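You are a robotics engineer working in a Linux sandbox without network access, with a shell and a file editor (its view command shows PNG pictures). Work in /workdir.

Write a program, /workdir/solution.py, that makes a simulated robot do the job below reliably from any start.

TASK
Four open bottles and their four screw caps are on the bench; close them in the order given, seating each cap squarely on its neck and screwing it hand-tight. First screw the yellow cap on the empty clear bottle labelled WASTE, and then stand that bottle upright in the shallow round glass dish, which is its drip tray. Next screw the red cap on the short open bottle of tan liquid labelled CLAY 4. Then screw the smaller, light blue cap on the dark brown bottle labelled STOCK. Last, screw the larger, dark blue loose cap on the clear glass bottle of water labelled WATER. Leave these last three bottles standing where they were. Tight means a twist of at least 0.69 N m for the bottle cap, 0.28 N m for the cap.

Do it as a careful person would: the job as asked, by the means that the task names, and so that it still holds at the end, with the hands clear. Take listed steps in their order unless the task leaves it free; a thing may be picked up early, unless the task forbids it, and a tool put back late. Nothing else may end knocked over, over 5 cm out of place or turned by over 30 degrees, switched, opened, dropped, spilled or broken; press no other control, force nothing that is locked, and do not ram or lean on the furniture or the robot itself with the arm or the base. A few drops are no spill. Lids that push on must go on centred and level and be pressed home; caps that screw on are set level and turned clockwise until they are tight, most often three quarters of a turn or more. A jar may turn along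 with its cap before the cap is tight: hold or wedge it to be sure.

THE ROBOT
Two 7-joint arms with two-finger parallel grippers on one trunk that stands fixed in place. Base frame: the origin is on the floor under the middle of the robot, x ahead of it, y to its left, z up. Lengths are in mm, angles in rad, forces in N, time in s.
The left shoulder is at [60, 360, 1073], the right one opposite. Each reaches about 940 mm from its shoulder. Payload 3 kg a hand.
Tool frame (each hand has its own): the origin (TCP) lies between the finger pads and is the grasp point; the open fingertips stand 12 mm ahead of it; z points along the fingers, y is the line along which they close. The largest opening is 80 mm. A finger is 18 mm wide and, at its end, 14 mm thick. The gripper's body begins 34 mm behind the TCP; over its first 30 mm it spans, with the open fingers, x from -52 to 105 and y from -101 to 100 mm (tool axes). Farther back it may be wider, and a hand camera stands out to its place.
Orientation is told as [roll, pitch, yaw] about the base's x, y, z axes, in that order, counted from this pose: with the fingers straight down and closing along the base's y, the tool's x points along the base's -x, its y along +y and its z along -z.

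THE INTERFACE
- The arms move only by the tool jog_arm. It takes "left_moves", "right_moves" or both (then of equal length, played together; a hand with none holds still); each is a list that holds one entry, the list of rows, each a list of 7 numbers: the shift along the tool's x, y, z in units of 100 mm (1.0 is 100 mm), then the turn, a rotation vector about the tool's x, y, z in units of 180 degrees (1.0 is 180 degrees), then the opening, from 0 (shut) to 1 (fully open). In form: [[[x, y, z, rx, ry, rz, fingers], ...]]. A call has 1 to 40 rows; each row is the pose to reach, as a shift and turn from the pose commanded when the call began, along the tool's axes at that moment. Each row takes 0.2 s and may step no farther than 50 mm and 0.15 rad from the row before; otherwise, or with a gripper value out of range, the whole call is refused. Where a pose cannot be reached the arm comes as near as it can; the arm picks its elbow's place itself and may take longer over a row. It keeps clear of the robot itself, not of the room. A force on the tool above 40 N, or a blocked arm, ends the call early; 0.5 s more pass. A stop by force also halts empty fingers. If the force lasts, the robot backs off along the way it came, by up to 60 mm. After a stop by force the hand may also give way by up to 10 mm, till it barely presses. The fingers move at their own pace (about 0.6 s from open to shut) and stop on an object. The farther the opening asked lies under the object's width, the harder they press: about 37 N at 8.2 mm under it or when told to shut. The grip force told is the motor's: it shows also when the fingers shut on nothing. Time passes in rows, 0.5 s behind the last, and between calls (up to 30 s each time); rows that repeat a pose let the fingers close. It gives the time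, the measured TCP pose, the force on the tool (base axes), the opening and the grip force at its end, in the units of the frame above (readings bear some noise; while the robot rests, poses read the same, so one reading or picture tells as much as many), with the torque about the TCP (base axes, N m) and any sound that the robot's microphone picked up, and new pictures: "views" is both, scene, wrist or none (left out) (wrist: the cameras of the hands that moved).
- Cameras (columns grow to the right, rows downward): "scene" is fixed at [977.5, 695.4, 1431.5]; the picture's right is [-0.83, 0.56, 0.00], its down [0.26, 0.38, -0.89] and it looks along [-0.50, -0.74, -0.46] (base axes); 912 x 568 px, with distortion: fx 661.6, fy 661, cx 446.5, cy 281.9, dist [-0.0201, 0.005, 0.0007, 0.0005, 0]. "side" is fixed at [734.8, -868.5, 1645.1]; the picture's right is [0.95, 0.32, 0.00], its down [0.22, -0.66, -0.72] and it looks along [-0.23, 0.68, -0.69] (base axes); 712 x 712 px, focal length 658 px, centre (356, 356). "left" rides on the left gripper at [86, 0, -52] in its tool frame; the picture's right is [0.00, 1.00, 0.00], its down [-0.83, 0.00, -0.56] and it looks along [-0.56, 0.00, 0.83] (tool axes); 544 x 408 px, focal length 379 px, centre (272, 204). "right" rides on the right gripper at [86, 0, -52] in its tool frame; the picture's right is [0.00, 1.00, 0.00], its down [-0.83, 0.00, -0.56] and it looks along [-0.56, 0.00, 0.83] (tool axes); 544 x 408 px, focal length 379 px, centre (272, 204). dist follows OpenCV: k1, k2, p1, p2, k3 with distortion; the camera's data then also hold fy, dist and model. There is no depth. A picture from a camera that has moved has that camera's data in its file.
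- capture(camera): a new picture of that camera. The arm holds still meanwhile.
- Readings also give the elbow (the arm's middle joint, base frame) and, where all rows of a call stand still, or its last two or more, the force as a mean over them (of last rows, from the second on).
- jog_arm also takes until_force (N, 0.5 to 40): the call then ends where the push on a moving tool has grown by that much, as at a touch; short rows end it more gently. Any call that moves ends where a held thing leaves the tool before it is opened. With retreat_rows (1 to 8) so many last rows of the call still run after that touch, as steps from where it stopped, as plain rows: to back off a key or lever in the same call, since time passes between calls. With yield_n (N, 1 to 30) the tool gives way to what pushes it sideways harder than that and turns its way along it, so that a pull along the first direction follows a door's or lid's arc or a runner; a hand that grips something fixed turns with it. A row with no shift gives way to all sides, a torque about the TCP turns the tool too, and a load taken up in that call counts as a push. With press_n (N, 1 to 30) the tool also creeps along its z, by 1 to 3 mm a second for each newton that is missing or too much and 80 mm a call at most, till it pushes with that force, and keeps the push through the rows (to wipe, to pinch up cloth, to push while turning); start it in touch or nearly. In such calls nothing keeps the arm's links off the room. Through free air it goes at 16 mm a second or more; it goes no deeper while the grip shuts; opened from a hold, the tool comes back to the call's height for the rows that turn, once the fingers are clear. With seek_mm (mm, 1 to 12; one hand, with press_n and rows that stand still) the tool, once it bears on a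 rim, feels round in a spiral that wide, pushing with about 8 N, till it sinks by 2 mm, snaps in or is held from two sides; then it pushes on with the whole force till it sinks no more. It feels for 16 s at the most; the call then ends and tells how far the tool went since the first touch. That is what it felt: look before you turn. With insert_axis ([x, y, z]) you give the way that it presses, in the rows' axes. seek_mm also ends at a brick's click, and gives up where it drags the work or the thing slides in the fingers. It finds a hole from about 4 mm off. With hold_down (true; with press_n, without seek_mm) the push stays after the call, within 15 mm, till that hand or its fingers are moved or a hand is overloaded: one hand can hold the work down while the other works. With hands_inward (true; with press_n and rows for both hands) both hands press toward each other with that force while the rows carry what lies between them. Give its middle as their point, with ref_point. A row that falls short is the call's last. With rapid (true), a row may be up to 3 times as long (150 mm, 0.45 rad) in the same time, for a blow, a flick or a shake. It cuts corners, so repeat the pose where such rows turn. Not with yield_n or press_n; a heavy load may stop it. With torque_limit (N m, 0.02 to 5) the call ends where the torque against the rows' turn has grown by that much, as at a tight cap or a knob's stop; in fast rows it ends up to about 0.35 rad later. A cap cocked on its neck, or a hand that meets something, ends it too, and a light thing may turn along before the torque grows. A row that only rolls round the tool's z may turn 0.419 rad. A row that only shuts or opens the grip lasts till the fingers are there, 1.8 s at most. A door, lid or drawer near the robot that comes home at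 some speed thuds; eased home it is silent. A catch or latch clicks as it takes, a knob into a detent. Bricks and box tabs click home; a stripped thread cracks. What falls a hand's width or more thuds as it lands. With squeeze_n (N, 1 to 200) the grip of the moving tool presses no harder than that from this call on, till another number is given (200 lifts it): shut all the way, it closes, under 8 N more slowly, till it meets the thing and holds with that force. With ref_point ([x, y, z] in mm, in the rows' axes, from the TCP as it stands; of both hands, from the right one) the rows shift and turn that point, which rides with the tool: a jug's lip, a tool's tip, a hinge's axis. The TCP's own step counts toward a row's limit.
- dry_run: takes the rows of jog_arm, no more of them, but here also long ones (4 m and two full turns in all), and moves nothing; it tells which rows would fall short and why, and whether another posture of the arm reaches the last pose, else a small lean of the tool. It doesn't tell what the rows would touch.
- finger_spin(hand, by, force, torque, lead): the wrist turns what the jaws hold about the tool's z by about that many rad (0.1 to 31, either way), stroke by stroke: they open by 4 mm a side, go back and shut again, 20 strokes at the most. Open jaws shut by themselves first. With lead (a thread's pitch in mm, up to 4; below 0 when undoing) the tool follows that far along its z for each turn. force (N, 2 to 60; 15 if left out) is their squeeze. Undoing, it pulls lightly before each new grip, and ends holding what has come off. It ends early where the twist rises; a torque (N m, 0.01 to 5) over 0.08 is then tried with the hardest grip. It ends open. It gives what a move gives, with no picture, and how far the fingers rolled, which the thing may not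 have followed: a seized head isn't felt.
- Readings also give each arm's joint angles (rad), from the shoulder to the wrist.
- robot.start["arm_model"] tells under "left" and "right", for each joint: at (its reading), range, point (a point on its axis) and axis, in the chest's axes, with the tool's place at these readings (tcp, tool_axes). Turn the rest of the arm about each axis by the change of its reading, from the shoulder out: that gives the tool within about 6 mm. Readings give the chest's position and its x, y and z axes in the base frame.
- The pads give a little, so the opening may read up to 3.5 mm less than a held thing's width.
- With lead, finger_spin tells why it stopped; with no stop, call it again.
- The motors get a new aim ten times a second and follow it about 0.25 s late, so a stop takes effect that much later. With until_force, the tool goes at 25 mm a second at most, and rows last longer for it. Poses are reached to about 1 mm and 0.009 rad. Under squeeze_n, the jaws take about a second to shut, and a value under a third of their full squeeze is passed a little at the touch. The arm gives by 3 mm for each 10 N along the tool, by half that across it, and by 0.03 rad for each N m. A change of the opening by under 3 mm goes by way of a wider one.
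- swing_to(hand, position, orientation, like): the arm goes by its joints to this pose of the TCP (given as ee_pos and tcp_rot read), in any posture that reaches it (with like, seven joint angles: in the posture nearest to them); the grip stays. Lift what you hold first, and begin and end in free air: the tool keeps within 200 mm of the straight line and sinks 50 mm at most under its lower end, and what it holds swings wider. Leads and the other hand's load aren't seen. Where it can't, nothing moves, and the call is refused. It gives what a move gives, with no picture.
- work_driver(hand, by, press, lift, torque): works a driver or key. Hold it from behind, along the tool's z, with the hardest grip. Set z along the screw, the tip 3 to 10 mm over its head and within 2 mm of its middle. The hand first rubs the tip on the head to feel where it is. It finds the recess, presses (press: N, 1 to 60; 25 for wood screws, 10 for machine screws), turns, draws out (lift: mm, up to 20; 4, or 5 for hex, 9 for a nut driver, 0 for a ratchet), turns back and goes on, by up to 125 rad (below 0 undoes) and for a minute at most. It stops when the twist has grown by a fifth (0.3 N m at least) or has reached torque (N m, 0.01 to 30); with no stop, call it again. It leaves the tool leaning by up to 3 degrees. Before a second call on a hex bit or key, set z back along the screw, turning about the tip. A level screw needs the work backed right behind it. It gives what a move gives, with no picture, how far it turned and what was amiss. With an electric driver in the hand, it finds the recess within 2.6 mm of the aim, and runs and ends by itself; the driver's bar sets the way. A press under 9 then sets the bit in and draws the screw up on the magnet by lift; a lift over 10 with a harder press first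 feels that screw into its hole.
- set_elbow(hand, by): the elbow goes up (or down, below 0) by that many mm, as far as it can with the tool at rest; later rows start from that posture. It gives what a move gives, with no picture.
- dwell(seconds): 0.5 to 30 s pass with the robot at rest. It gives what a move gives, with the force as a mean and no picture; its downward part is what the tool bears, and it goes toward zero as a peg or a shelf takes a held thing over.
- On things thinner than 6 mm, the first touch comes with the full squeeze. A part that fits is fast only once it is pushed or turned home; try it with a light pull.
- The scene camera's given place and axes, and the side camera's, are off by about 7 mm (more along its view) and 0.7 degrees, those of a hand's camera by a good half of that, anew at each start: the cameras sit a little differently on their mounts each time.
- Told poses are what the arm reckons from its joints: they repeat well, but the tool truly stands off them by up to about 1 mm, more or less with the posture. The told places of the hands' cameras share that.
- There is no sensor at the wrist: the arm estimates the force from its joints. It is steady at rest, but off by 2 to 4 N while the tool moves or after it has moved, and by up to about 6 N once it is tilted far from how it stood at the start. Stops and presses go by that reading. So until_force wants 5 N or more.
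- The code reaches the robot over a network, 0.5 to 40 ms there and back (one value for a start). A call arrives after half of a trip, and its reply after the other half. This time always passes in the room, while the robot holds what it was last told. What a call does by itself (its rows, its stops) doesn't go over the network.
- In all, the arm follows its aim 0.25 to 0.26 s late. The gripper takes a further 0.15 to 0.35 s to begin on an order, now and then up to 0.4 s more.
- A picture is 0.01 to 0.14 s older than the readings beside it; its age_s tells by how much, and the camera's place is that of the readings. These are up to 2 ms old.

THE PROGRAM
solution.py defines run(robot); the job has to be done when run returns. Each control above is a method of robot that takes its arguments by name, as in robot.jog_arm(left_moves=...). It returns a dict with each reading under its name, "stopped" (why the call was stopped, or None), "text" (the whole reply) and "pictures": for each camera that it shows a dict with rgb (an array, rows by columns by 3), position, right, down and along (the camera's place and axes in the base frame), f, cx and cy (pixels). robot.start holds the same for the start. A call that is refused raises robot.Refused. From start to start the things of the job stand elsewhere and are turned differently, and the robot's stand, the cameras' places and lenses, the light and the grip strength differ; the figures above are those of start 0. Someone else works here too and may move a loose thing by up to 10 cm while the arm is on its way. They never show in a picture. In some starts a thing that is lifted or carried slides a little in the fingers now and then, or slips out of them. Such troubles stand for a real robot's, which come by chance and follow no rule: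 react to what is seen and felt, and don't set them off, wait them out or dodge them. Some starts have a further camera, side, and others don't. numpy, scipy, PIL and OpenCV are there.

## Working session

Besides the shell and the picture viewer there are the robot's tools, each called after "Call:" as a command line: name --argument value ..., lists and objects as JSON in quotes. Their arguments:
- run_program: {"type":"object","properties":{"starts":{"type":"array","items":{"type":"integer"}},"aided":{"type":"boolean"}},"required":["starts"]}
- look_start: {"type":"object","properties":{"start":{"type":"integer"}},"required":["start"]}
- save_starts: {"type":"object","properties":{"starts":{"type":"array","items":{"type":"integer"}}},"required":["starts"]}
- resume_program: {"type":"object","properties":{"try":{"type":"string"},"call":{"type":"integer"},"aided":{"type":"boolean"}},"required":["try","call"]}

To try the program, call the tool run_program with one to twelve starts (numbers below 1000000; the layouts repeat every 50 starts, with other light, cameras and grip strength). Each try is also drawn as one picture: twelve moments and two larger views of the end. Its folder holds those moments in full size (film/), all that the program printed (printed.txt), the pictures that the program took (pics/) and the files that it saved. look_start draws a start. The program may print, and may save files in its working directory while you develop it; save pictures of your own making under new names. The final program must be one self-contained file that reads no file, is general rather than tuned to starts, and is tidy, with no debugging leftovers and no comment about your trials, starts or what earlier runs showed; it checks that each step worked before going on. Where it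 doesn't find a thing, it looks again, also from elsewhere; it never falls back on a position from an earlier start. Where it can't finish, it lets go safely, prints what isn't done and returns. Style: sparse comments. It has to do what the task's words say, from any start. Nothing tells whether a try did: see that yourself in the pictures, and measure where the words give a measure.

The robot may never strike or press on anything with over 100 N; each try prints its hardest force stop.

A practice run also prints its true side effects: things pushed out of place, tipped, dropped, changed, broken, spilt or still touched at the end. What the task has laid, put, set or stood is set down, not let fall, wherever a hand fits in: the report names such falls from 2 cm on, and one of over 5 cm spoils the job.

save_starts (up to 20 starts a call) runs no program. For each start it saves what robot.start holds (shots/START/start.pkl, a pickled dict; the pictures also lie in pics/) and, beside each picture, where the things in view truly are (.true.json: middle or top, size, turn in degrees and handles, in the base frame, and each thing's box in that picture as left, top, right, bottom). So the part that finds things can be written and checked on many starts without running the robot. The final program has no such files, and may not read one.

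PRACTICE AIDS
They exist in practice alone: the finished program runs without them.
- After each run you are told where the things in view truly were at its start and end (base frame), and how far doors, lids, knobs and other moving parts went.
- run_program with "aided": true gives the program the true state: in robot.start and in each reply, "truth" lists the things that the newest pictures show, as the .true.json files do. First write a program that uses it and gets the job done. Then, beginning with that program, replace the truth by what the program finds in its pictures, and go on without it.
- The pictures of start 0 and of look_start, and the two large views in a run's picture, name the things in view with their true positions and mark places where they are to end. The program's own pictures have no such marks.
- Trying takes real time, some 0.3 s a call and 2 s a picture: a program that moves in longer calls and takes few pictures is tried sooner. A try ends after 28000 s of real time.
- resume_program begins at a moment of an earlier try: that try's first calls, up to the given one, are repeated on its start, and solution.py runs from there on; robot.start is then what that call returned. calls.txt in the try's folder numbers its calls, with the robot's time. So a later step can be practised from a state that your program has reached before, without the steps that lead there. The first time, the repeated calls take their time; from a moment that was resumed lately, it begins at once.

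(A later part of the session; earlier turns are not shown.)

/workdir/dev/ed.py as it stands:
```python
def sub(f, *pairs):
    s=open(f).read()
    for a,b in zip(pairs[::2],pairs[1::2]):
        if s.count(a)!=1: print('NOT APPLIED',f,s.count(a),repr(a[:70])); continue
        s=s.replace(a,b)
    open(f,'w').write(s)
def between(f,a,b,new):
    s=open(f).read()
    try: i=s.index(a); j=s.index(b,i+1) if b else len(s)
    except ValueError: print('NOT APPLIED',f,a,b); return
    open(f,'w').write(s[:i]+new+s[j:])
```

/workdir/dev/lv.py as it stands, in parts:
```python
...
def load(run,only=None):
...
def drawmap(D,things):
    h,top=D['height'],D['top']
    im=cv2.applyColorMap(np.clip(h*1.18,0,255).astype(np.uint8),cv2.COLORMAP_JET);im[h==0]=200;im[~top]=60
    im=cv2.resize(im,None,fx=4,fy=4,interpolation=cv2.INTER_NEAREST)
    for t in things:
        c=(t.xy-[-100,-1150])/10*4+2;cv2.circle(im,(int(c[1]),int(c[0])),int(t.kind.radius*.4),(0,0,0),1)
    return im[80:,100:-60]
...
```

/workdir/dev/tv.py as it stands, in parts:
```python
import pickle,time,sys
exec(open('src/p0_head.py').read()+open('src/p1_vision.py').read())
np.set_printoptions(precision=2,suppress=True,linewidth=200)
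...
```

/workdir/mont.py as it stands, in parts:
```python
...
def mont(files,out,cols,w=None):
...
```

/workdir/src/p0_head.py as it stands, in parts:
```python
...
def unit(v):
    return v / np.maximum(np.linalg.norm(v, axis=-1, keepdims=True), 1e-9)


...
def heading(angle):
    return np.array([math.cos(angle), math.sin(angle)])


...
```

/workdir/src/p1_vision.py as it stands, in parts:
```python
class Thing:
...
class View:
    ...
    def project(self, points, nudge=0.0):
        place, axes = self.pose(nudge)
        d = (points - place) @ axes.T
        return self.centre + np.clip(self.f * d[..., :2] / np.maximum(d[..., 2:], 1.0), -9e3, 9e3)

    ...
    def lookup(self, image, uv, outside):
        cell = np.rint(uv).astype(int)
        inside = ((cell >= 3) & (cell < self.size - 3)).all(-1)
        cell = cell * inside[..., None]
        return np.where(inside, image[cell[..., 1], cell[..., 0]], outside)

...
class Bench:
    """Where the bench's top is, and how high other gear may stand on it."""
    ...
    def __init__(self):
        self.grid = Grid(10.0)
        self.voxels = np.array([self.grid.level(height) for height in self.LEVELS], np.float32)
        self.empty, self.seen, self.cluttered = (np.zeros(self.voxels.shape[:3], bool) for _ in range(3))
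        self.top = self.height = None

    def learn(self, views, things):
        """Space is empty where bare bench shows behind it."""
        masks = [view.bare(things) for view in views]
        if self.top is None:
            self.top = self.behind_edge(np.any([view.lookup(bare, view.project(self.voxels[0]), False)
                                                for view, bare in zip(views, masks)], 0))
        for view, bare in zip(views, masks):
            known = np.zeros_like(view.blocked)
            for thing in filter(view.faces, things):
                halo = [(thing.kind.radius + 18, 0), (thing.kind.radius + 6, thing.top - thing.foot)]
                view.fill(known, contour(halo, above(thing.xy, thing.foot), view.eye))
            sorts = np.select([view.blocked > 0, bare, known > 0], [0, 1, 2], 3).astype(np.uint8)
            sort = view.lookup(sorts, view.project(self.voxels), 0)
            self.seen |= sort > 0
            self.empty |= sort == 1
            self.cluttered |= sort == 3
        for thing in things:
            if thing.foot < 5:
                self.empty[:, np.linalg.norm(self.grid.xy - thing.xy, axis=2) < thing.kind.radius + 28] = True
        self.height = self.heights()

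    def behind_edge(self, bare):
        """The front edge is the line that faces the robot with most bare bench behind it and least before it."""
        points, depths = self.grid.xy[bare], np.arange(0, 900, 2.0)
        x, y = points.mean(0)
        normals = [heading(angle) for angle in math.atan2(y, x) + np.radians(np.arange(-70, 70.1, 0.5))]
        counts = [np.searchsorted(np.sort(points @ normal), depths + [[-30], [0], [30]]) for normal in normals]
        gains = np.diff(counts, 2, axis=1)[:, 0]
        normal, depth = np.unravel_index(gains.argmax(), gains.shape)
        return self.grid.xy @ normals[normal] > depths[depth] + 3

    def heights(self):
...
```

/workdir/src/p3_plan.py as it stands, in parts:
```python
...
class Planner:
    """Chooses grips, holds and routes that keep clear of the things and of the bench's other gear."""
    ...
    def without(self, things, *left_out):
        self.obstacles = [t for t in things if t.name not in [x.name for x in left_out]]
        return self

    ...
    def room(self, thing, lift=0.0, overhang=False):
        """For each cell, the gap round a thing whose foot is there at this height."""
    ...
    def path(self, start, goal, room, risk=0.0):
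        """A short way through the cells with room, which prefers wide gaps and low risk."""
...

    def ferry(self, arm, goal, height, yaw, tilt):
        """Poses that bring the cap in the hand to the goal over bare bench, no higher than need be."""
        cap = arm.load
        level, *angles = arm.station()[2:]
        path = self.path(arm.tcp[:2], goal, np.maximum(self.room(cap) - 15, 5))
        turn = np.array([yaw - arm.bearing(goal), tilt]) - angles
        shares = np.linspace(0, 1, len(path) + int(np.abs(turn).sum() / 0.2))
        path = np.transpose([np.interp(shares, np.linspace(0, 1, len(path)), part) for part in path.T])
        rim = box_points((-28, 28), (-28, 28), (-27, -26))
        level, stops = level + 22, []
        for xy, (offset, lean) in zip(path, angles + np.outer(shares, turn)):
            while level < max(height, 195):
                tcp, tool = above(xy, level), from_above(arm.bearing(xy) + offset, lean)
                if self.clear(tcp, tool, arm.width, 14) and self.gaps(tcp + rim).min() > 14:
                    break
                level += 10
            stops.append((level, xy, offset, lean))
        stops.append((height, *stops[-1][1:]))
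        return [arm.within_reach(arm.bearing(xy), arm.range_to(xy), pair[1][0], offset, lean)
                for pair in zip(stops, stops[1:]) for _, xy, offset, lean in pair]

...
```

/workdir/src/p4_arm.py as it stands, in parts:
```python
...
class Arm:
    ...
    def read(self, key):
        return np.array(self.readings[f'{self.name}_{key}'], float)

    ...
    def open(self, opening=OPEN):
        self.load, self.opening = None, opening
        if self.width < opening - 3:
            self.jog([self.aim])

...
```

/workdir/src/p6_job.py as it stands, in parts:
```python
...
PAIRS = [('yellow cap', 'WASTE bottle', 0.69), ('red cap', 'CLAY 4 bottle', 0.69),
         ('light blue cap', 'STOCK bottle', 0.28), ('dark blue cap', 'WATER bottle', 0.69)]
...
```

Call:
run_program --starts '[401,402,403,404,405,407,408,409,411,412,413,414]' --aided true

```text
start 401: the program ran to its end; ended at 165 s after 67 calls; force stops 0; side effects: waste bottle/cap on the floor; waste bottle/cap was dropped, not set down; water bottle/cap was dropped, not set down; picture: runs/029_start401/film.png
truly, at the start (base frame, mm): waste bottle middle [613.0, 88.0, 970.0], turned -85.0 degrees; petri dish middle [638.0, -538.0, 907.0], turned 139.0 degrees; sample bottle middle [799.0, 155.0, 957.0], turned -99.0 degrees; lab bottle middle [686.0, -30.0, 968.0], turned -89.0 degrees; water bottle middle [725.0, -191.0, 970.0], turned 92.0 degrees; bottle cap middle [630.0, 230.0, 915.0], turned -90.0 degrees; bottle cap middle [620.0, -230.0, 913.0], turned -90.0 degrees; bottle cap middle [700.0, 310.0, 913.0], turned -90.0 degrees; long capillary tube middle [873.0, -396.0, 1072.0]; medium capillary tube middle [900.0, -279.0, 1072.0]; green capillary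 tube middle [884.0, -343.0, 1037.0]; cap middle [620.0, -110.0, 913.0], turned -90.0 degrees; gas manifold middle [872.0, -265.0, 994.0], turned -90.0 degrees; vial head middle [897.0, -357.0, 995.0], turned -90.0 degrees; vial head middle [887.0, -418.0, 995.0], turned -90.0 degrees; vial head middle [911.0, -296.0, 1000.0], turned -90.0 degrees
truly, at the end (base frame, mm): waste bottle middle [613.0, 88.0, 970.0], turned -85.0 degrees; petri dish middle [638.0, -538.0, 907.0], turned 139.0 degrees; sample bottle middle [799.0, 155.0, 957.0], turned -99.0 degrees; lab bottle middle [686.0, -30.0, 968.0], turned -89.0 degrees; water bottle middle [725.0, -191.0, 970.0], turned 92.0 degrees; medium capillary tube middle [900.0, -279.0, 1072.0]; gas manifold middle [872.0, -265.0, 994.0], turned -90.0 degrees; green capillary tube middle [884.0, -343.0, 1037.0]; cap middle [639.0, -167.0, 913.0], turned 117.0 degrees; long capillary tube middle [873.0, -396.0, 1072.0]; vial head middle [911.0, -296.0, 1000.0], turned -90.0 degrees; vial head middle [919.0, -233.0, 998.0], turned -90.0 degrees; vial head middle [897.0, -357.0, 995.0], turned -90.0 degrees; glass vial middle [920.0, -234.0, 958.0], turned -90.0 degrees; bottle cap middle [684.0, -402.0, 913.0], turned -27.0 degrees; aluminium vial block middle [885.0, -339.0, 957.0], turned -100.0 degrees
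truly, parts that move: centrifuge mains switch turns from -12 (shut) to 12 (open) degrees: -12 at the start, -12 to -12 on the way, -12 at the end
0 -210 49; 1 -10 24; 2 skip; 3 -93 47;

start 402: the program ran to its end; ended at 137 s after 56 calls; force stops 0; side effects: bottle red/cap was dropped, not set down; waste bottle/cap was dropped, not set down; picture: runs/029_start402/film.png
truly, at the start (base frame, mm): waste bottle middle [587.0, 4.0, 970.0], turned 16.0 degrees; petri dish middle [695.0, -542.0, 907.0], turned 50.0 degrees; sample bottle middle [770.0, 150.0, 957.0], turned -90.0 degrees; lab bottle middle [785.0, 52.0, 968.0], turned -178.0 degrees; water bottle middle [701.0, -208.0, 970.0], turned -80.0 degrees; bottle cap middle [620.0, -230.0, 913.0], turned -90.0 degrees; cap middle [620.0, -110.0, 913.0], turned -90.0 degrees; bottle cap middle [630.0, 230.0, 915.0], turned -90.0 degrees; medium capillary tube middle [900.0, -280.0, 1072.0]; bottle cap middle [700.0, 310.0, 913.0], turned -90.0 degrees; long capillary tube middle [873.0, -396.0, 1072.0]; green capillary tube middle [884.0, -343.0, 1037.0]; gas manifold middle [871.0, -265.0, 994.0], turned -90.0 degrees; vial head middle [911.0, -297.0, 1000.0], turned -90.0 degrees; vial head middle [919.0, -233.0, 998.0], turned -90.0 degrees; vial head middle [897.0, -357.0, 995.0], turned -90.0 degrees
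truly, at the end (base frame, mm): waste bottle middle [587.0, 4.0, 970.0], turned 16.0 degrees; petri dish middle [695.0, -542.0, 907.0], turned 50.0 degrees; sample bottle middle [770.0, 150.0, 957.0], turned -90.0 degrees; lab bottle middle [785.0, 52.0, 968.0], turned -178.0 degrees; water bottle middle [701.0, -208.0, 970.0], turned -80.0 degrees; bottle cap middle [620.0, -230.0, 913.0], turned -90.0 degrees; bottle cap middle [635.0, -164.0, 913.0], turned -53.0 degrees; cap middle [620.0, -111.0, 913.0], turned -91.0 degrees; gas manifold middle [871.0, -265.0, 994.0], turned -90.0 degrees; medium capillary tube middle [900.0, -280.0, 1072.0]; green capillary tube middle [884.0, -343.0, 1037.0]; long capillary tube middle [873.0, -396.0, 1072.0]; vial head middle [911.0, -297.0, 1000.0], turned -90.0 degrees; vial head middle [919.0, -233.0, 998.0], turned -90.0 degrees; vial head middle [897.0, -357.0, 995.0], turned -90.0 degrees; glass vial middle [909.0, -296.0, 958.0], turned -90.0 degrees
truly, parts that move: centrifuge mains switch turns from -12 (shut) to 12 (open) degrees: -12 at the start, -12 to -12 on the way, -12 at the end; top drawer slides from 0 (shut) to 475 (open) mm: 0 at the start, 0 to 0 on the way, 0 at the end
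0 -75 17; 1 7 21; 2 skip; 3 skip;

start 403: the program ran to its end; ended at 166 s after 67 calls; force stops 0; side effects: water bottle/cap on the floor; water bottle/cap was dropped, not set down; waste bottle/cap was dropped, not set down; stock bottle/cap was dropped, not set down; bottle red/cap was dropped, not set down; picture: runs/029_start403/film.png
truly, at the start (base frame, mm): waste bottle middle [656.0, 136.0, 970.0], turned -172.0 degrees; petri dish middle [613.0, -544.0, 907.0], turned 124.0 degrees; sample bottle middle [749.0, 102.0, 957.0], turned 3.0 degrees; lab bottle middle [707.0, -15.0, 968.0], turned -173.0 degrees; water bottle middle [727.0, -188.0, 970.0], turned 11.0 degrees; bottle cap middle [630.0, 230.0, 915.0], turned -90.0 degrees; bottle cap middle [700.0, 310.0, 913.0], turned -90.0 degrees; bottle cap middle [620.0, -230.0, 913.0], turned -90.0 degrees; cap middle [620.0, -110.0, 913.0], turned -90.0 degrees; medium capillary tube middle [900.0, -280.0, 1072.0]; long capillary tube middle [873.0, -396.0, 1072.0]; green capillary tube middle [884.0, -343.0, 1037.0]
truly, at the end (base frame, mm): waste bottle middle [656.0, 136.0, 970.0], turned -172.0 degrees; petri dish middle [613.0, -544.0, 907.0], turned 124.0 degrees; sample bottle middle [749.0, 102.0, 957.0], turned 3.0 degrees; lab bottle middle [707.0, -15.0, 968.0], turned -173.0 degrees; water bottle middle [727.0, -188.0, 970.0], turned 11.0 degrees; medium capillary tube middle [900.0, -280.0, 1072.0]; gas manifold middle [871.0, -265.0, 994.0], turned -90.0 degrees; cap middle [790.0, -80.0, 913.0], turned 115.0 degrees; green capillary tube middle [884.0, -343.0, 1037.0]; vial head middle [919.0, -233.0, 998.0], turned -90.0 degrees; vial head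 middle [911.0, -297.0, 1000.0], turned -90.0 degrees; long capillary tube middle [873.0, -396.0, 1072.0]; glass vial middle [920.0, -234.0, 958.0], turned -90.0 degrees; vial head middle [897.0, -357.0, 995.0], turned -90.0 degrees; aluminium vial block middle [885.0, -340.0, 957.0], turned -100.0 degrees; glass vial middle [898.0, -358.0, 958.0], turned -90.0 degrees
truly, parts that move: centrifuge mains switch turns from -12 (shut) to 12 (open) degrees: -12 at the start, -12 to -12 on the way, -12 at the end; top drawer slides from 0 (shut) to 475 (open) mm: 0 at the start, 0 to 0 on the way, 0 at the end
0 204 35; 1 25 32; 2 -7 14; 3 201 30;

start 404: the program ran to its end; ended at 166 s after 67 calls; force stops 0; side effects: waste bottle/cap on the floor; bottle red/cap was dropped, not set down; stock bottle/cap was dropped, not set down; water bottle/cap was dropped, not set down; picture: runs/029_start404/film.png
truly, at the start (base frame, mm): waste bottle middle [658.0, 177.0, 970.0], turned 102.0 degrees; petri dish middle [624.0, -310.0, 907.0], turned -105.0 degrees; sample bottle middle [787.0, 195.0, 957.0], turned 119.0 degrees; lab bottle middle [740.0, 15.0, 968.0], turned 27.0 degrees; water bottle middle [753.0, -89.0, 970.0], turned -100.0 degrees; bottle cap middle [630.0, 280.0, 915.0], turned -90.0 degrees; bottle cap middle [620.0, -180.0, 913.0], turned -90.0 degrees; cap middle [620.0, -60.0, 913.0], turned -90.0 degrees; bottle cap middle [700.0, 360.0, 913.0], turned -90.0 degrees; medium capillary tube middle [900.0, -230.0, 1072.0]; long capillary tube middle [873.0, -346.0, 1072.0]
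truly, at the end (base frame, mm): waste bottle middle [658.0, 177.0, 970.0], turned 102.0 degrees; petri dish middle [624.0, -310.0, 907.0], turned -105.0 degrees; sample bottle middle [787.0, 195.0, 957.0], turned 119.0 degrees; lab bottle middle [740.0, 15.0, 968.0], turned 27.0 degrees; water bottle middle [753.0, -89.0, 970.0], turned -100.0 degrees; bottle cap middle [601.0, -14.0, 913.0], turned 139.0 degrees; medium capillary tube middle [900.0, -230.0, 1072.0]; vial head middle [919.0, -183.0, 998.0], turned -90.0 degrees; gas manifold middle [871.0, -215.0, 994.0], turned -90.0 degrees; glass vial middle [920.0, -184.0, 958.0], turned -90.0 degrees; vial head middle [911.0, -247.0, 1000.0], turned -90.0 degrees; cap middle [711.0, 147.0, 924.0], turned 131.0 degrees; bottle cap middle [796.0, 143.0, 927.0], turned -18.0 degrees; green capillary tube middle [884.0, -293.0, 1037.0]; glass vial middle [909.0, -246.0, 958.0], turned -90.0 degrees; vial head middle [897.0, -307.0, 995.0], turned -90.0 degrees
truly, parts that move: centrifuge mains switch turns from -12 (shut) to 12 (open) degrees: -12 at the start, -12 to -12 on the way, -12 at the end; top drawer slides from 0 (shut) to 475 (open) mm: 0 at the start, 0 to 0 on the way, 0 at the end
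0 194 22; 1 -94 39; 2 20 52; 3 152 38;

start 405: the program ran to its end; ended at 166 s after 66 calls; force stops 0; side effects: bottle red/cap was dropped, not set down; waste bottle/cap was dropped, not set down; stock bottle/cap was dropped, not set down; water bottle/cap was dropped, not set down; picture: runs/029_start405/film.png
truly, at the start (base frame, mm): waste bottle middle [645.0, 111.0, 970.0], turned -162.0 degrees; petri dish middle [703.0, -551.0, 907.0], turned 54.0 degrees; sample bottle middle [766.0, 97.0, 957.0], turned 8.0 degrees; lab bottle middle [633.0, -24.0, 968.0], turned 110.0 degrees; water bottle middle [660.0, -364.0, 970.0], turned -148.0 degrees; bottle cap middle [620.0, -230.0, 913.0], turned -90.0 degrees; bottle cap middle [630.0, 230.0, 915.0], turned -90.0 degrees; long capillary tube middle [873.0, -396.0, 1072.0]; green capillary tube middle [884.0, -343.0, 1037.0]; medium capillary tube middle [900.0, -279.0, 1072.0]; bottle cap middle [700.0, 310.0, 913.0], turned -90.0 degrees; gas manifold middle [872.0, -265.0, 994.0], turned -90.0 degrees; cap middle [620.0, -110.0, 913.0], turned -90.0 degrees; vial head middle [897.0, -357.0, 995.0], turned -90.0 degrees; vial head middle [887.0, -418.0, 995.0], turned -90.0 degrees; vial head middle [911.0, -296.0, 1000.0], turned -90.0 degrees
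truly, at the end (base frame, mm): waste bottle middle [645.0, 111.0, 970.0], turned -162.0 degrees; petri dish middle [703.0, -551.0, 907.0], turned 54.0 degrees; sample bottle middle [766.0, 97.0, 957.0], turned 8.0 degrees; lab bottle middle [633.0, -24.0, 968.0], turned 110.0 degrees; water bottle middle [660.0, -364.0, 970.0], turned -148.0 degrees; long capillary tube middle [873.0, -396.0, 1072.0]; green capillary tube middle [884.0, -343.0, 1037.0]; gas manifold middle [872.0, -265.0, 994.0], turned -90.0 degrees; medium capillary tube middle [900.0, -279.0, 1072.0]; vial head middle [897.0, -357.0, 995.0], turned -90.0 degrees; vial head middle [887.0, -418.0, 995.0], turned -90.0 degrees; vial head middle [911.0, -296.0, 1000.0], turned -90.0 degrees; aluminium vial block middle [885.0, -339.0, 957.0], turned -100.0 degrees; glass vial middle [898.0, -357.0, 958.0], turned -90.0 degrees; glass vial middle [887.0, -419.0, 958.0], turned -90.0 degrees; glass vial middle [909.0, -296.0, 958.0], turned -90.0 degrees
truly, parts that move: centrifuge mains switch turns from -12 (shut) to 12 (open) degrees: -12 at the start, -12 to -12 on the way, -12 at the end; top drawer slides from 0 (shut) to 475 (open) mm: 0 at the start, 0 to 0 on the way, 0 at the end
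0 160 16; 1 -200 34; 2 20 17; 3 117 54;

start 407: the program ran to its end; ended at 167 s after 71 calls; force stops 0; side effects: waste bottle/cap on the floor; water bottle/cap was dropped, not set down; stock bottle/cap was dropped, not set down; waste bottle/cap was dropped, not set down; picture: runs/029_start407/film.png
truly, at the start (base frame, mm): waste bottle middle [542.0, -36.0, 970.0], turned 178.0 degrees; petri dish middle [655.0, -507.0, 907.0], turned -177.0 degrees; sample bottle middle [632.0, 81.0, 957.0], turned -120.0 degrees; lab bottle middle [728.0, -6.0, 968.0], turned -88.0 degrees; water bottle middle [663.0, -144.0, 970.0], turned -29.0 degrees; medium capillary tube middle [850.0, -330.0, 1072.0]; long capillary tube middle [823.0, -446.0, 1072.0]; green capillary tube middle [834.0, -393.0, 1037.0]; bottle cap middle [570.0, -280.0, 913.0], turned -90.0 degrees; cap middle [570.0, -160.0, 913.0], turned -90.0 degrees; gas manifold middle [821.0, -315.0, 994.0], turned -90.0 degrees; vial head middle [869.0, -283.0, 998.0], turned -90.0 degrees; vial head middle [860.0, -347.0, 1000.0], turned -90.0 degrees; vial head middle [847.0, -407.0, 995.0], turned -90.0 degrees; glass vial middle [870.0, -284.0, 958.0], turned -90.0 degrees; bottle cap middle [580.0, 180.0, 915.0], turned -90.0 degrees
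truly, at the end (base frame, mm): waste bottle middle [542.0, -36.0, 970.0], turned 178.0 degrees; petri dish middle [655.0, -507.0, 907.0], turned -177.0 degrees; sample bottle middle [632.0, 81.0, 957.0], turned -120.0 degrees; lab bottle middle [728.0, -6.0, 968.0], turned -88.0 degrees; water bottle middle [663.0, -144.0, 970.0], turned -29.0 degrees; bottle cap middle [607.0, -77.0, 913.0], turned -170.0 degrees; vial head middle [869.0, -283.0, 998.0], turned -90.0 degrees; cap middle [789.0, -286.0, 913.0], turned -151.0 degrees; medium capillary tube middle [850.0, -330.0, 1072.0]; glass vial middle [870.0, -284.0, 958.0], turned -90.0 degrees; gas manifold middle [821.0, -315.0, 994.0], turned -90.0 degrees; vial head middle [860.0, -347.0, 1000.0], turned -90.0 degrees; bottle cap middle [596.0, 199.0, 915.0], turned -87.0 degrees; glass vial middle [859.0, -346.0, 958.0], turned -90.0 degrees; green capillary tube middle [834.0, -393.0, 1037.0]; vial head middle [847.0, -407.0, 995.0], turned -90.0 degrees
truly, parts that move: centrifuge mains switch turns from -12 (shut) to 12 (open) degrees: -12 at the start, -12 to -12 on the way, -12 at the end; centrifuge stop button slides from 0 (shut) to 3 (open) mm: -0 at the start, -0 to -0 on the way, -0 at the end; centrifuge start button slides from 0 (shut) to 3 (open) mm: -0 at the start, -0 to -0 on the way, -0 at the end; centrifuge lid turns from 0 (shut) to 100 (open) degrees: -0 at the start, -0 to -0 on the way, -0 at the end
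0 190 47; 1 skip; 2 -86 31; 3 80 58;

start 408: the program ran to its end; ended at 160 s after 65 calls; force stops 0; side effects: stock bottle/cap was dropped, not set down; waste bottle/cap was dropped, not set down; water bottle/cap was dropped, not set down; picture: runs/029_start408/film.png
truly, at the start (base frame, mm): waste bottle middle [590.0, 120.0, 970.0], turned -8.0 degrees; petri dish middle [616.0, -516.0, 907.0], turned 105.0 degrees; sample bottle middle [720.0, 200.0, 957.0], turned -90.0 degrees; lab bottle middle [720.0, 86.0, 968.0], turned 72.0 degrees; water bottle middle [718.0, -22.0, 970.0], turned 101.0 degrees; bottle cap middle [570.0, -180.0, 913.0], turned -90.0 degrees; cap middle [570.0, -60.0, 913.0], turned -90.0 degrees; bottle cap middle [580.0, 280.0, 915.0], turned -90.0 degrees; bottle cap middle [650.0, 360.0, 913.0], turned -90.0 degrees; medium capillary tube middle [850.0, -230.0, 1072.0]; green capillary tube middle [834.0, -293.0, 1037.0]; gas manifold middle [821.0, -215.0, 994.0], turned -90.0 degrees; long capillary tube middle [823.0, -346.0, 1072.0]; vial head middle [869.0, -183.0, 998.0], turned -90.0 degrees; tube cap middle [889.0, 320.0, 966.0], turned -90.0 degrees; vial head middle [861.0, -247.0, 1000.0], turned -90.0 degrees
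truly, at the end (base frame, mm): waste bottle middle [590.0, 120.0, 970.0], turned -8.0 degrees; petri dish middle [616.0, -516.0, 907.0], turned 105.0 degrees; sample bottle middle [720.0, 200.0, 957.0], turned -90.0 degrees; lab bottle middle [720.0, 86.0, 968.0], turned 72.0 degrees; water bottle middle [718.0, -22.0, 970.0], turned 101.0 degrees; bottle cap middle [836.0, -105.0, 927.0], turned -11.0 degrees; vial head middle [870.0, -183.0, 998.0], turned -90.0 degrees; medium capillary tube middle [850.0, -230.0, 1072.0]; cap middle [806.0, 117.0, 913.0], turned 105.0 degrees; gas manifold middle [822.0, -215.0, 994.0], turned -90.0 degrees; vial head middle [861.0, -247.0, 1000.0], turned -90.0 degrees; green capillary tube middle [834.0, -294.0, 1037.0]; vial head middle [847.0, -307.0, 995.0], turned -90.0 degrees; aluminium vial block middle [835.0, -290.0, 957.0], turned -100.0 degrees; long capillary tube middle [823.0, -346.0, 1072.0]; glass vial middle [848.0, -308.0, 958.0], turned -90.0 degrees
truly, parts that move: centrifuge mains switch turns from -12 (shut) to 12 (open) degrees: -12 at the start, -12 to -12 on the way, -12 at the end; centrifuge lid turns from 0 (shut) to 100 (open) degrees: -0 at the start, -0 to -0 on the way, -0 at the end; top drawer slides from 0 (shut) to 475 (open) mm: 0 at the start, 0 to 0 on the way, 0 at the end
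0 25 61; 1 skip; 2 18 40; 3 1 42;

start 409: the program ran to its end; ended at 168 s after 67 calls; force stops 0; side effects: bottle red/cap on the floor; waste bottle/cap was dropped, not set down; stock bottle/cap was dropped, not set down; water bottle/cap was dropped, not set down; bottle red/cap was dropped, not set down; picture: runs/029_start409/film.png
truly, at the start (base frame, mm): waste bottle middle [654.0, -19.0, 970.0], turned 142.0 degrees; petri dish middle [674.0, -568.0, 907.0], turned -172.0 degrees; sample bottle middle [643.0, 153.0, 957.0], turned -4.0 degrees; lab bottle middle [707.0, -134.0, 968.0], turned 157.0 degrees; water bottle middle [650.0, -321.0, 970.0], turned 150.0 degrees; long capillary tube middle [823.0, -396.0, 1072.0]; green capillary tube middle [834.0, -343.0, 1037.0]; medium capillary tube middle [850.0, -279.0, 1072.0]; bottle cap middle [570.0, -230.0, 913.0], turned -90.0 degrees; vial head middle [837.0, -418.0, 995.0], turned -90.0 degrees; bottle cap middle [580.0, 230.0, 915.0], turned -90.0 degrees; gas manifold middle [822.0, -265.0, 994.0], turned -90.0 degrees; vial head middle [847.0, -357.0, 995.0], turned -90.0 degrees; white feed tube middle [882.0, -452.0, 1018.0]; glass vial middle [837.0, -419.0, 958.0], turned -90.0 degrees; vial head middle [861.0, -296.0, 1000.0], turned -90.0 degrees
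truly, at the end (base frame, mm): waste bottle middle [654.0, -19.0, 970.0], turned 142.0 degrees; petri dish middle [674.0, -568.0, 907.0], turned -172.0 degrees; sample bottle middle [643.0, 153.0, 957.0], turned -4.0 degrees; lab bottle middle [707.0, -134.0, 968.0], turned 157.0 degrees; water bottle middle [650.0, -321.0, 970.0], turned 151.0 degrees; long capillary tube middle [823.0, -396.0, 1072.0]; green capillary tube middle [834.0, -343.0, 1037.0]; gas manifold middle [822.0, -265.0, 994.0], turned -90.0 degrees; bottle cap middle [717.0, -327.0, 913.0], turned -21.0 degrees; vial head middle [847.0, -357.0, 995.0], turned -90.0 degrees; vial head middle [837.0, -418.0, 995.0], turned -90.0 degrees; vial head middle [861.0, -296.0, 1000.0], turned -90.0 degrees; glass vial middle [848.0, -357.0, 958.0], turned -90.0 degrees; aluminium vial block middle [835.0, -339.0, 957.0], turned -100.0 degrees; glass vial middle [837.0, -419.0, 958.0], turned -90.0 degrees; glass vial middle [859.0, -296.0, 958.0], turned -90.0 degrees
truly, parts that move: centrifuge mains switch turns from -12 (shut) to 12 (open) degrees: -12 at the start, -12 to -12 on the way, -12 at the end; centrifuge stop button slides from 0 (shut) to 3 (open) mm: -0 at the start, -0 to -0 on the way, -0 at the end; centrifuge start button slides from 0 (shut) to 3 (open) mm: -0 at the start, -0 to -0 on the way, -0 at the end; top drawer slides from 0 (shut) to 475 (open) mm: 0 at the start, 0 to 0 on the way, 0 at the end
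0 99 19; 1 -176 51; 2 -5 49; 3 -21 36;

start 411: the program ran to its end; ended at 144 s after 63 calls; force stops 0; side effects: waste bottle/cap was dropped, not set down; stock bottle/cap was dropped, not set down; water bottle/cap was dropped, not set down; picture: runs/029_start411/film.png
truly, at the start (base frame, mm): waste bottle middle [594.0, 126.0, 970.0], turned 69.0 degrees; petri dish middle [608.0, -504.0, 907.0], turned 88.0 degrees; sample bottle middle [710.0, 134.0, 957.0], turned -29.0 degrees; lab bottle middle [721.0, -110.0, 968.0], turned 63.0 degrees; water bottle middle [709.0, -303.0, 970.0], turned 46.0 degrees; bottle cap middle [620.0, -230.0, 913.0], turned -90.0 degrees; cap middle [620.0, -110.0, 913.0], turned -90.0 degrees; bottle cap middle [630.0, 230.0, 915.0], turned -90.0 degrees; medium capillary tube middle [900.0, -280.0, 1072.0]; long capillary tube middle [873.0, -396.0, 1072.0]; green capillary tube middle [884.0, -343.0, 1037.0]; gas manifold middle [871.0, -265.0, 994.0], turned -90.0 degrees; bottle cap middle [700.0, 310.0, 913.0], turned -90.0 degrees; vial head middle [911.0, -297.0, 1000.0], turned -90.0 degrees; vial head middle [897.0, -357.0, 995.0], turned -90.0 degrees; vial head middle [919.0, -233.0, 998.0], turned -90.0 degrees
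truly, at the end (base frame, mm): waste bottle middle [594.0, 126.0, 970.0], turned 69.0 degrees; petri dish middle [608.0, -504.0, 907.0], turned 88.0 degrees; sample bottle middle [710.0, 134.0, 957.0], turned -29.0 degrees; lab bottle middle [721.0, -110.0, 968.0], turned 63.0 degrees; water bottle middle [709.0, -303.0, 970.0], turned 46.0 degrees; medium capillary tube middle [900.0, -280.0, 1072.0]; green capillary tube middle [884.0, -343.0, 1037.0]; gas manifold middle [871.0, -265.0, 994.0], turned -90.0 degrees; long capillary tube middle [873.0, -396.0, 1072.0]; bottle cap middle [630.0, -150.0, 913.0], turned 72.0 degrees; vial head middle [911.0, -297.0, 1000.0], turned -90.0 degrees; cap middle [832.0, -214.0, 913.0], turned 42.0 degrees; vial head middle [897.0, -357.0, 995.0], turned -90.0 degrees; vial head middle [919.0, -233.0, 998.0], turned -90.0 degrees; aluminium vial block middle [885.0, -340.0, 957.0], turned -100.0 degrees; vial head middle [886.0, -418.0, 995.0], turned -90.0 degrees
truly, parts that move: centrifuge mains switch turns from -12 (shut) to 12 (open) degrees: -12 at the start, -12 to -12 on the way, -12 at the end; top drawer slides from 0 (shut) to 475 (open) mm: 0 at the start, 0 to 0 on the way, 0 at the end
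0 61 57; 1 skip; 2 -27 38; 3 117 33;

start 412: the program ran to its end; ended at 168 s after 66 calls; force stops 0; side effects: water bottle/cap on the floor; water bottle/cap was dropped, not set down; bottle red/cap was dropped, not set down; stock bottle/cap was dropped, not set down; waste bottle/cap was dropped, not set down; picture: runs/029_start412/film.png
truly, at the start (base frame, mm): waste bottle middle [662.0, -27.0, 970.0], turned 10.0 degrees; petri dish middle [640.0, -486.0, 907.0], turned 157.0 degrees; sample bottle middle [584.0, 157.0, 957.0], turned 107.0 degrees; lab bottle middle [726.0, 79.0, 968.0], turned 17.0 degrees; water bottle middle [699.0, -190.0, 970.0], turned -56.0 degrees; long capillary tube middle [823.0, -346.0, 1072.0]; medium capillary tube middle [850.0, -229.0, 1072.0]; green capillary tube middle [834.0, -293.0, 1037.0]; bottle cap middle [580.0, 280.0, 915.0], turned -90.0 degrees; gas manifold middle [822.0, -215.0, 994.0], turned -90.0 degrees; vial head middle [847.0, -307.0, 995.0], turned -90.0 degrees; vial head middle [837.0, -368.0, 995.0], turned -90.0 degrees; vial head middle [861.0, -246.0, 1000.0], turned -90.0 degrees; bottle cap middle [570.0, -180.0, 913.0], turned -90.0 degrees; white feed tube middle [882.0, -402.0, 1018.0]; vial head middle [869.0, -183.0, 998.0], turned -90.0 degrees
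truly, at the end (base frame, mm): waste bottle middle [662.0, -27.0, 970.0], turned 10.0 degrees; petri dish middle [640.0, -486.0, 907.0], turned 157.0 degrees; sample bottle middle [584.0, 157.0, 957.0], turned 107.0 degrees; lab bottle middle [726.0, 79.0, 968.0], turned 17.0 degrees; water bottle middle [699.0, -190.0, 970.0], turned -56.0 degrees; green capillary tube middle [834.0, -293.0, 1037.0]; gas manifold middle [822.0, -215.0, 994.0], turned -90.0 degrees; bottle cap middle [639.0, -97.0, 913.0], turned 180.0 degrees; vial head middle [861.0, -246.0, 1000.0], turned -90.0 degrees; vial head middle [847.0, -307.0, 995.0], turned -90.0 degrees; vial head middle [869.0, -183.0, 998.0], turned -90.0 degrees; glass vial middle [859.0, -246.0, 958.0], turned -90.0 degrees; aluminium vial block middle [835.0, -289.0, 957.0], turned -100.0 degrees; vial head middle [837.0, -368.0, 995.0], turned -90.0 degrees; glass vial middle [837.0, -369.0, 958.0], turned -90.0 degrees; bottle cap middle [605.0, 15.0, 915.0], turned 16.0 degrees
truly, parts that move: centrifuge mains switch turns from -12 (shut) to 12 (open) degrees: -12 at the start, -12 to -12 on the way, -12 at the end; top drawer slides from 0 (shut) to 475 (open) mm: 0 at the start, 0 to 0 on the way, 0 at the end
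0 -78 59; 1 -79 48; 2 -208 23; 3 210 51;

start 413: the program ran to its end; ended at 177 s after 70 calls; force stops 0; side effects: waste bottle/cap on the floor; waste bottle/cap was dropped, not set down; bottle red/cap was dropped, not set down; stock bottle/cap was dropped, not set down; water bottle/cap was dropped, not set down; picture: runs/029_start413/film.png
truly, at the start (base frame, mm): waste bottle middle [654.0, 85.0, 970.0], turned 113.0 degrees; petri dish middle [677.0, -427.0, 907.0], turned -97.0 degrees; sample bottle middle [770.0, 100.0, 957.0], turned -90.0 degrees; lab bottle middle [784.0, -8.0, 968.0], turned 98.0 degrees; water bottle middle [739.0, -242.0, 970.0], turned -8.0 degrees; bottle cap middle [630.0, 180.0, 915.0], turned -90.0 degrees; bottle cap middle [700.0, 260.0, 913.0], turned -90.0 degrees; cap middle [620.0, -160.0, 913.0], turned -90.0 degrees; bottle cap middle [620.0, -280.0, 913.0], turned -90.0 degrees; tube cap middle [939.0, 220.0, 966.0], turned -90.0 degrees
truly, at the end (base frame, mm): waste bottle middle [654.0, 85.0, 970.0], turned 113.0 degrees; petri dish middle [677.0, -427.0, 907.0], turned -97.0 degrees; sample bottle middle [770.0, 100.0, 957.0], turned -90.0 degrees; lab bottle middle [784.0, -8.0, 968.0], turned 98.0 degrees; water bottle middle [739.0, -242.0, 970.0], turned -8.0 degrees; medium capillary tube middle [900.0, -330.0, 1072.0]; cap middle [719.0, -300.0, 913.0], turned 95.0 degrees; gas manifold middle [871.0, -315.0, 994.0], turned -90.0 degrees; vial head middle [919.0, -283.0, 998.0], turned -90.0 degrees; green capillary tube middle [884.0, -393.0, 1037.0]; vial head middle [910.0, -347.0, 1000.0], turned -90.0 degrees; glass vial middle [920.0, -284.0, 958.0],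 turned -90.0 degrees; long capillary tube middle [873.0, -446.0, 1072.0]; vial head middle [897.0, -407.0, 995.0], turned -90.0 degrees; bottle cap middle [780.0, -407.0, 913.0], turned 78.0 degrees; aluminium vial block middle [885.0, -390.0, 957.0], turned -100.0 degrees
truly, parts that move: centrifuge mains switch turns from -12 (shut) to 12 (open) degrees: -12 at the start, -12 to -12 on the way, -12 at the end; centrifuge stop button slides from 0 (shut) to 3 (open) mm: -0 at the start, -0 to -0 on the way, -0 at the end; top drawer slides from 0 (shut) to 475 (open) mm: 0 at the start, 0 to 0 on the way, 0 at the end
0 -153 49; 1 9 57; 2 0 25; 3 -63 16;

start 414: the program ran to its end; ended at 164 s after 68 calls; force stops 0; side effects: bottle red/cap was dropped, not set down; stock bottle/cap was dropped, not set down; water bottle/cap was dropped, not set down; waste bottle/cap was dropped, not set down; picture: runs/029_start414/film.png
truly, at the start (base frame, mm): waste bottle middle [755.0, -9.0, 970.0], turned -65.0 degrees; petri dish middle [694.0, -577.0, 907.0], turned -59.0 degrees; sample bottle middle [755.0, 105.0, 957.0], turned -126.0 degrees; lab bottle middle [599.0, -71.0, 968.0], turned -76.0 degrees; water bottle middle [747.0, -361.0, 970.0], turned 131.0 degrees; bottle cap middle [630.0, 180.0, 915.0], turned -90.0 degrees; bottle cap middle [700.0, 260.0, 913.0], turned -90.0 degrees; bottle cap middle [620.0, -280.0, 913.0], turned -90.0 degrees; cap middle [620.0, -160.0, 913.0], turned -90.0 degrees; tube cap middle [939.0, 220.0, 966.0], turned -90.0 degrees; tube cap middle [939.0, 260.0, 966.0], turned -90.0 degrees; tube cap middle [939.0, 300.0, 966.0], turned -90.0 degrees; tube cap middle [939.0, 340.0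, 966.0], turned -90.0 degrees; centrifuge mains switch middle [796.0, 485.0, 941.0], turned to -12.0 degrees (shut -12.0, open 12.0); long capillary tube middle [873.0, -446.0, 1072.0]
truly, at the end (base frame, mm): waste bottle middle [755.0, -9.0, 970.0], turned -65.0 degrees; petri dish middle [694.0, -577.0, 907.0], turned -59.0 degrees; sample bottle middle [755.0, 105.0, 957.0], turned -126.0 degrees; lab bottle middle [599.0, -71.0, 968.0], turned -76.0 degrees; water bottle middle [747.0, -361.0, 970.0], turned 131.0 degrees; long capillary tube middle [873.0, -446.0, 1072.0]; green capillary tube middle [884.0, -393.0, 1037.0]; bottle cap middle [656.0, -380.0, 913.0], turned -108.0 degrees; medium capillary tube middle [900.0, -330.0, 1072.0]; gas manifold middle [871.0, -315.0, 994.0], turned -90.0 degrees; vial head middle [897.0, -407.0, 995.0], turned -90.0 degrees; vial head middle [910.0, -347.0, 1000.0], turned -90.0 degrees; vial head middle [886.0, -468.0, 995.0], turned -90.0 degrees; cap middle [841.0, -281.0, 923.0], turned 118.0 degrees; glass vial middle [898.0, -408.0, 958.0], turned -90.0 degrees; aluminium vial block middle [885.0, -390.0, 957.0], turned -100.0 degrees
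truly, parts that move: centrifuge mains switch turns from -12 (shut) to 12 (open) degrees: -12 at the start, -12 to -12 on the way, -12 at the end; centrifuge stop button slides from 0 (shut) to 3 (open) mm: -0 at the start, -0 to -0 on the way, -0 at the end; centrifuge lid turns from 0 (shut) to 100 (open) degrees: -0 at the start, -0 to -0 on the way, -0 at the end
0 -160 19; 1 82 55; 2 1 48; 3 -168 43;
```

```bash
cd /workdir && cat > /tmp/e.py <<'E'
exec(open('dev/ed.py').read())
sub('src/p1_vision.py','self.top = self.height = None','self.top = self.inward = self.height = None',
'''            self.top = self.behind_edge(np.any([view.lookup(bare, view.project(self.voxels[0]), False)
                                                for view, bare in zip(views, masks)], 0))''',
'''            self.find_edge(np.any([view.lookup(bare, view.project(self.voxels[0]), False)
                                   for view, bare in zip(views, masks)], 0))''',
'def behind_edge(self, bare):','def find_edge(self, bare):',
'''        return self.grid.xy @ normals[normal] > depths[depth] + 3
''','''        self.inward = normals[normal]
        self.top = self.grid.xy @ self.inward > depths[depth] + 3
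''')
sub('src/p3_plan.py','''    def ferry(self, arm''','''    def bounce_risk(self):
        """High over the bottles' fronts, from where a falling cap would bounce toward the bench's edge."""
        offsets = np.array([self.bench.grid.xy - thing.xy for thing in self.obstacles if thing.kind.neck])
        return 40 * (-unit(offsets) @ self.bench.inward * (np.linalg.norm(offsets, axis=3) < 85)).max(0, initial=0)

    def ferry(self, arm''','np.maximum(self.room(cap) - 15, 5))','np.maximum(self.room(cap) - 15, 5), self.bounce_risk())')
E
python3 /tmp/e.py; ./build.sh dbg; cat dev/ps.sh; cat > dev/f1.py <<'E'
import sys
runs=sys.argv[1:]; __name__='m'
exec(open('dev/lv.py').read())
ims=[]
for run in runs:
    D=pickle.load(open(f'runs/{run}/views.pkl','rb'))
    d=next(d for d in D['views'] if len(d['things'])==9 and d['n']>45)
    T={n:Thing(n,xy) for n,xy,*_ in d['things']}
    B=Bench(); B.top,B.height=D['top'],D['height']; B.inward=heading(math.pi/4 if int(run.split('start')[1])%50==10 else 0)
    P=Planner([],B); im=drawmap(D,T.values()).copy()
    for (c,b,_),col in zip(PAIRS,[(0,200,200),(0,0,255),(255,150,0),(150,0,0)]):
        P.without(list(T.values()),T[c])
        p=P.path(T[c].xy,T[b].xy,np.maximum(P.room(T[c])-15,5),P.bounce_risk())
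        q=((p-[-100,-1150])/10*4+2-[80,100])[:,::-1]
        cv2.polylines(im,[q.astype(np.int32)],False,col,2); T.pop(c)
    ims.append(cv2.resize(im[130:350,110:540] if not B.inward[1] else im[0:270,330:],None,fx=2,fy=2))
mont.mont(ims,'v/m.png',3,500)
E
OMP_NUM_THREADS=1 python3 dev/f1.py 028_start{310,350,352,356,361,365,370,373,376,379} 027_start{307,314}
```

```text
1982 solution.py
#!/bin/bash
cd /workdir; export OMP_NUM_THREADS=1; n=${1:-200}
timeout 560 python3 dev/ps.py 0 $n > /tmp/ps0.txt 2>&1 & timeout 560 python3 dev/ps.py $n $((2*n)) > /tmp/ps1.txt 2>&1; wait
cat /tmp/ps[01].txt > /tmp/ps.txt; wc -l < /tmp/ps.txt
grep -v " ok " /tmp/ps.txt | sed -E 's/^[0-9]+ //; s/ [0-9]+s .*//' | sort | uniq -c | sort -rn | head -12 | cut -c1-150
for k in '\^165' OPEN aside; do echo "$k $(grep -c "$k" /tmp/ps.txt)"; doneTraceback (most recent call last):
  File "/workdir/dev/f1.py", line 7, in <module>
    d=next(d for d in D['views'] if len(d['things'])==9 and d['n']>45)
StopIteration
```

View /workdir/v/m.png

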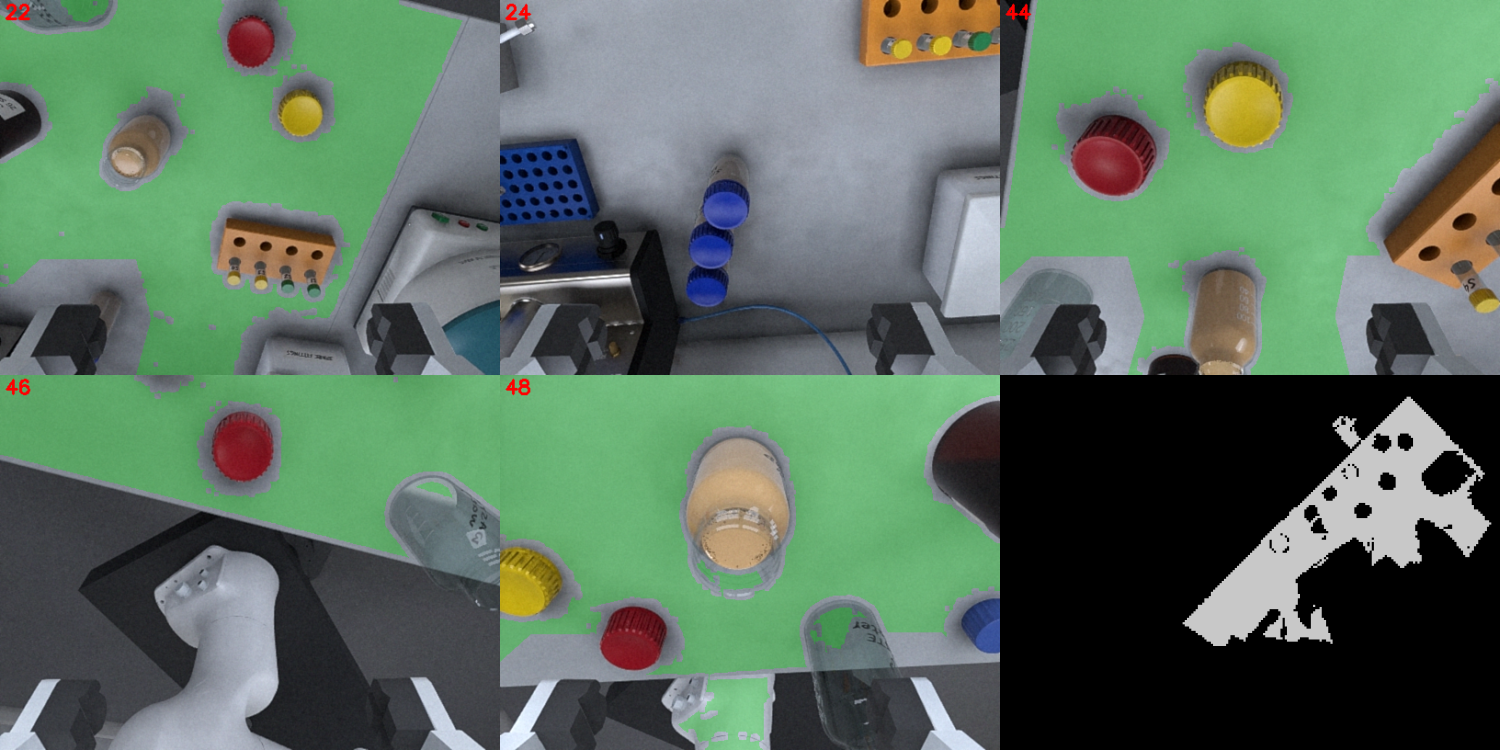

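```bash
cd /workdir && sed -i "s/ and d\['n'\]>45//" dev/f1.py && OMP_NUM_THREADS=1 python3 dev/f1.py 028_start{310,350,352,356,361,365,370,373,376,379} 027_start{307,314}
```

```text
(no output)
```

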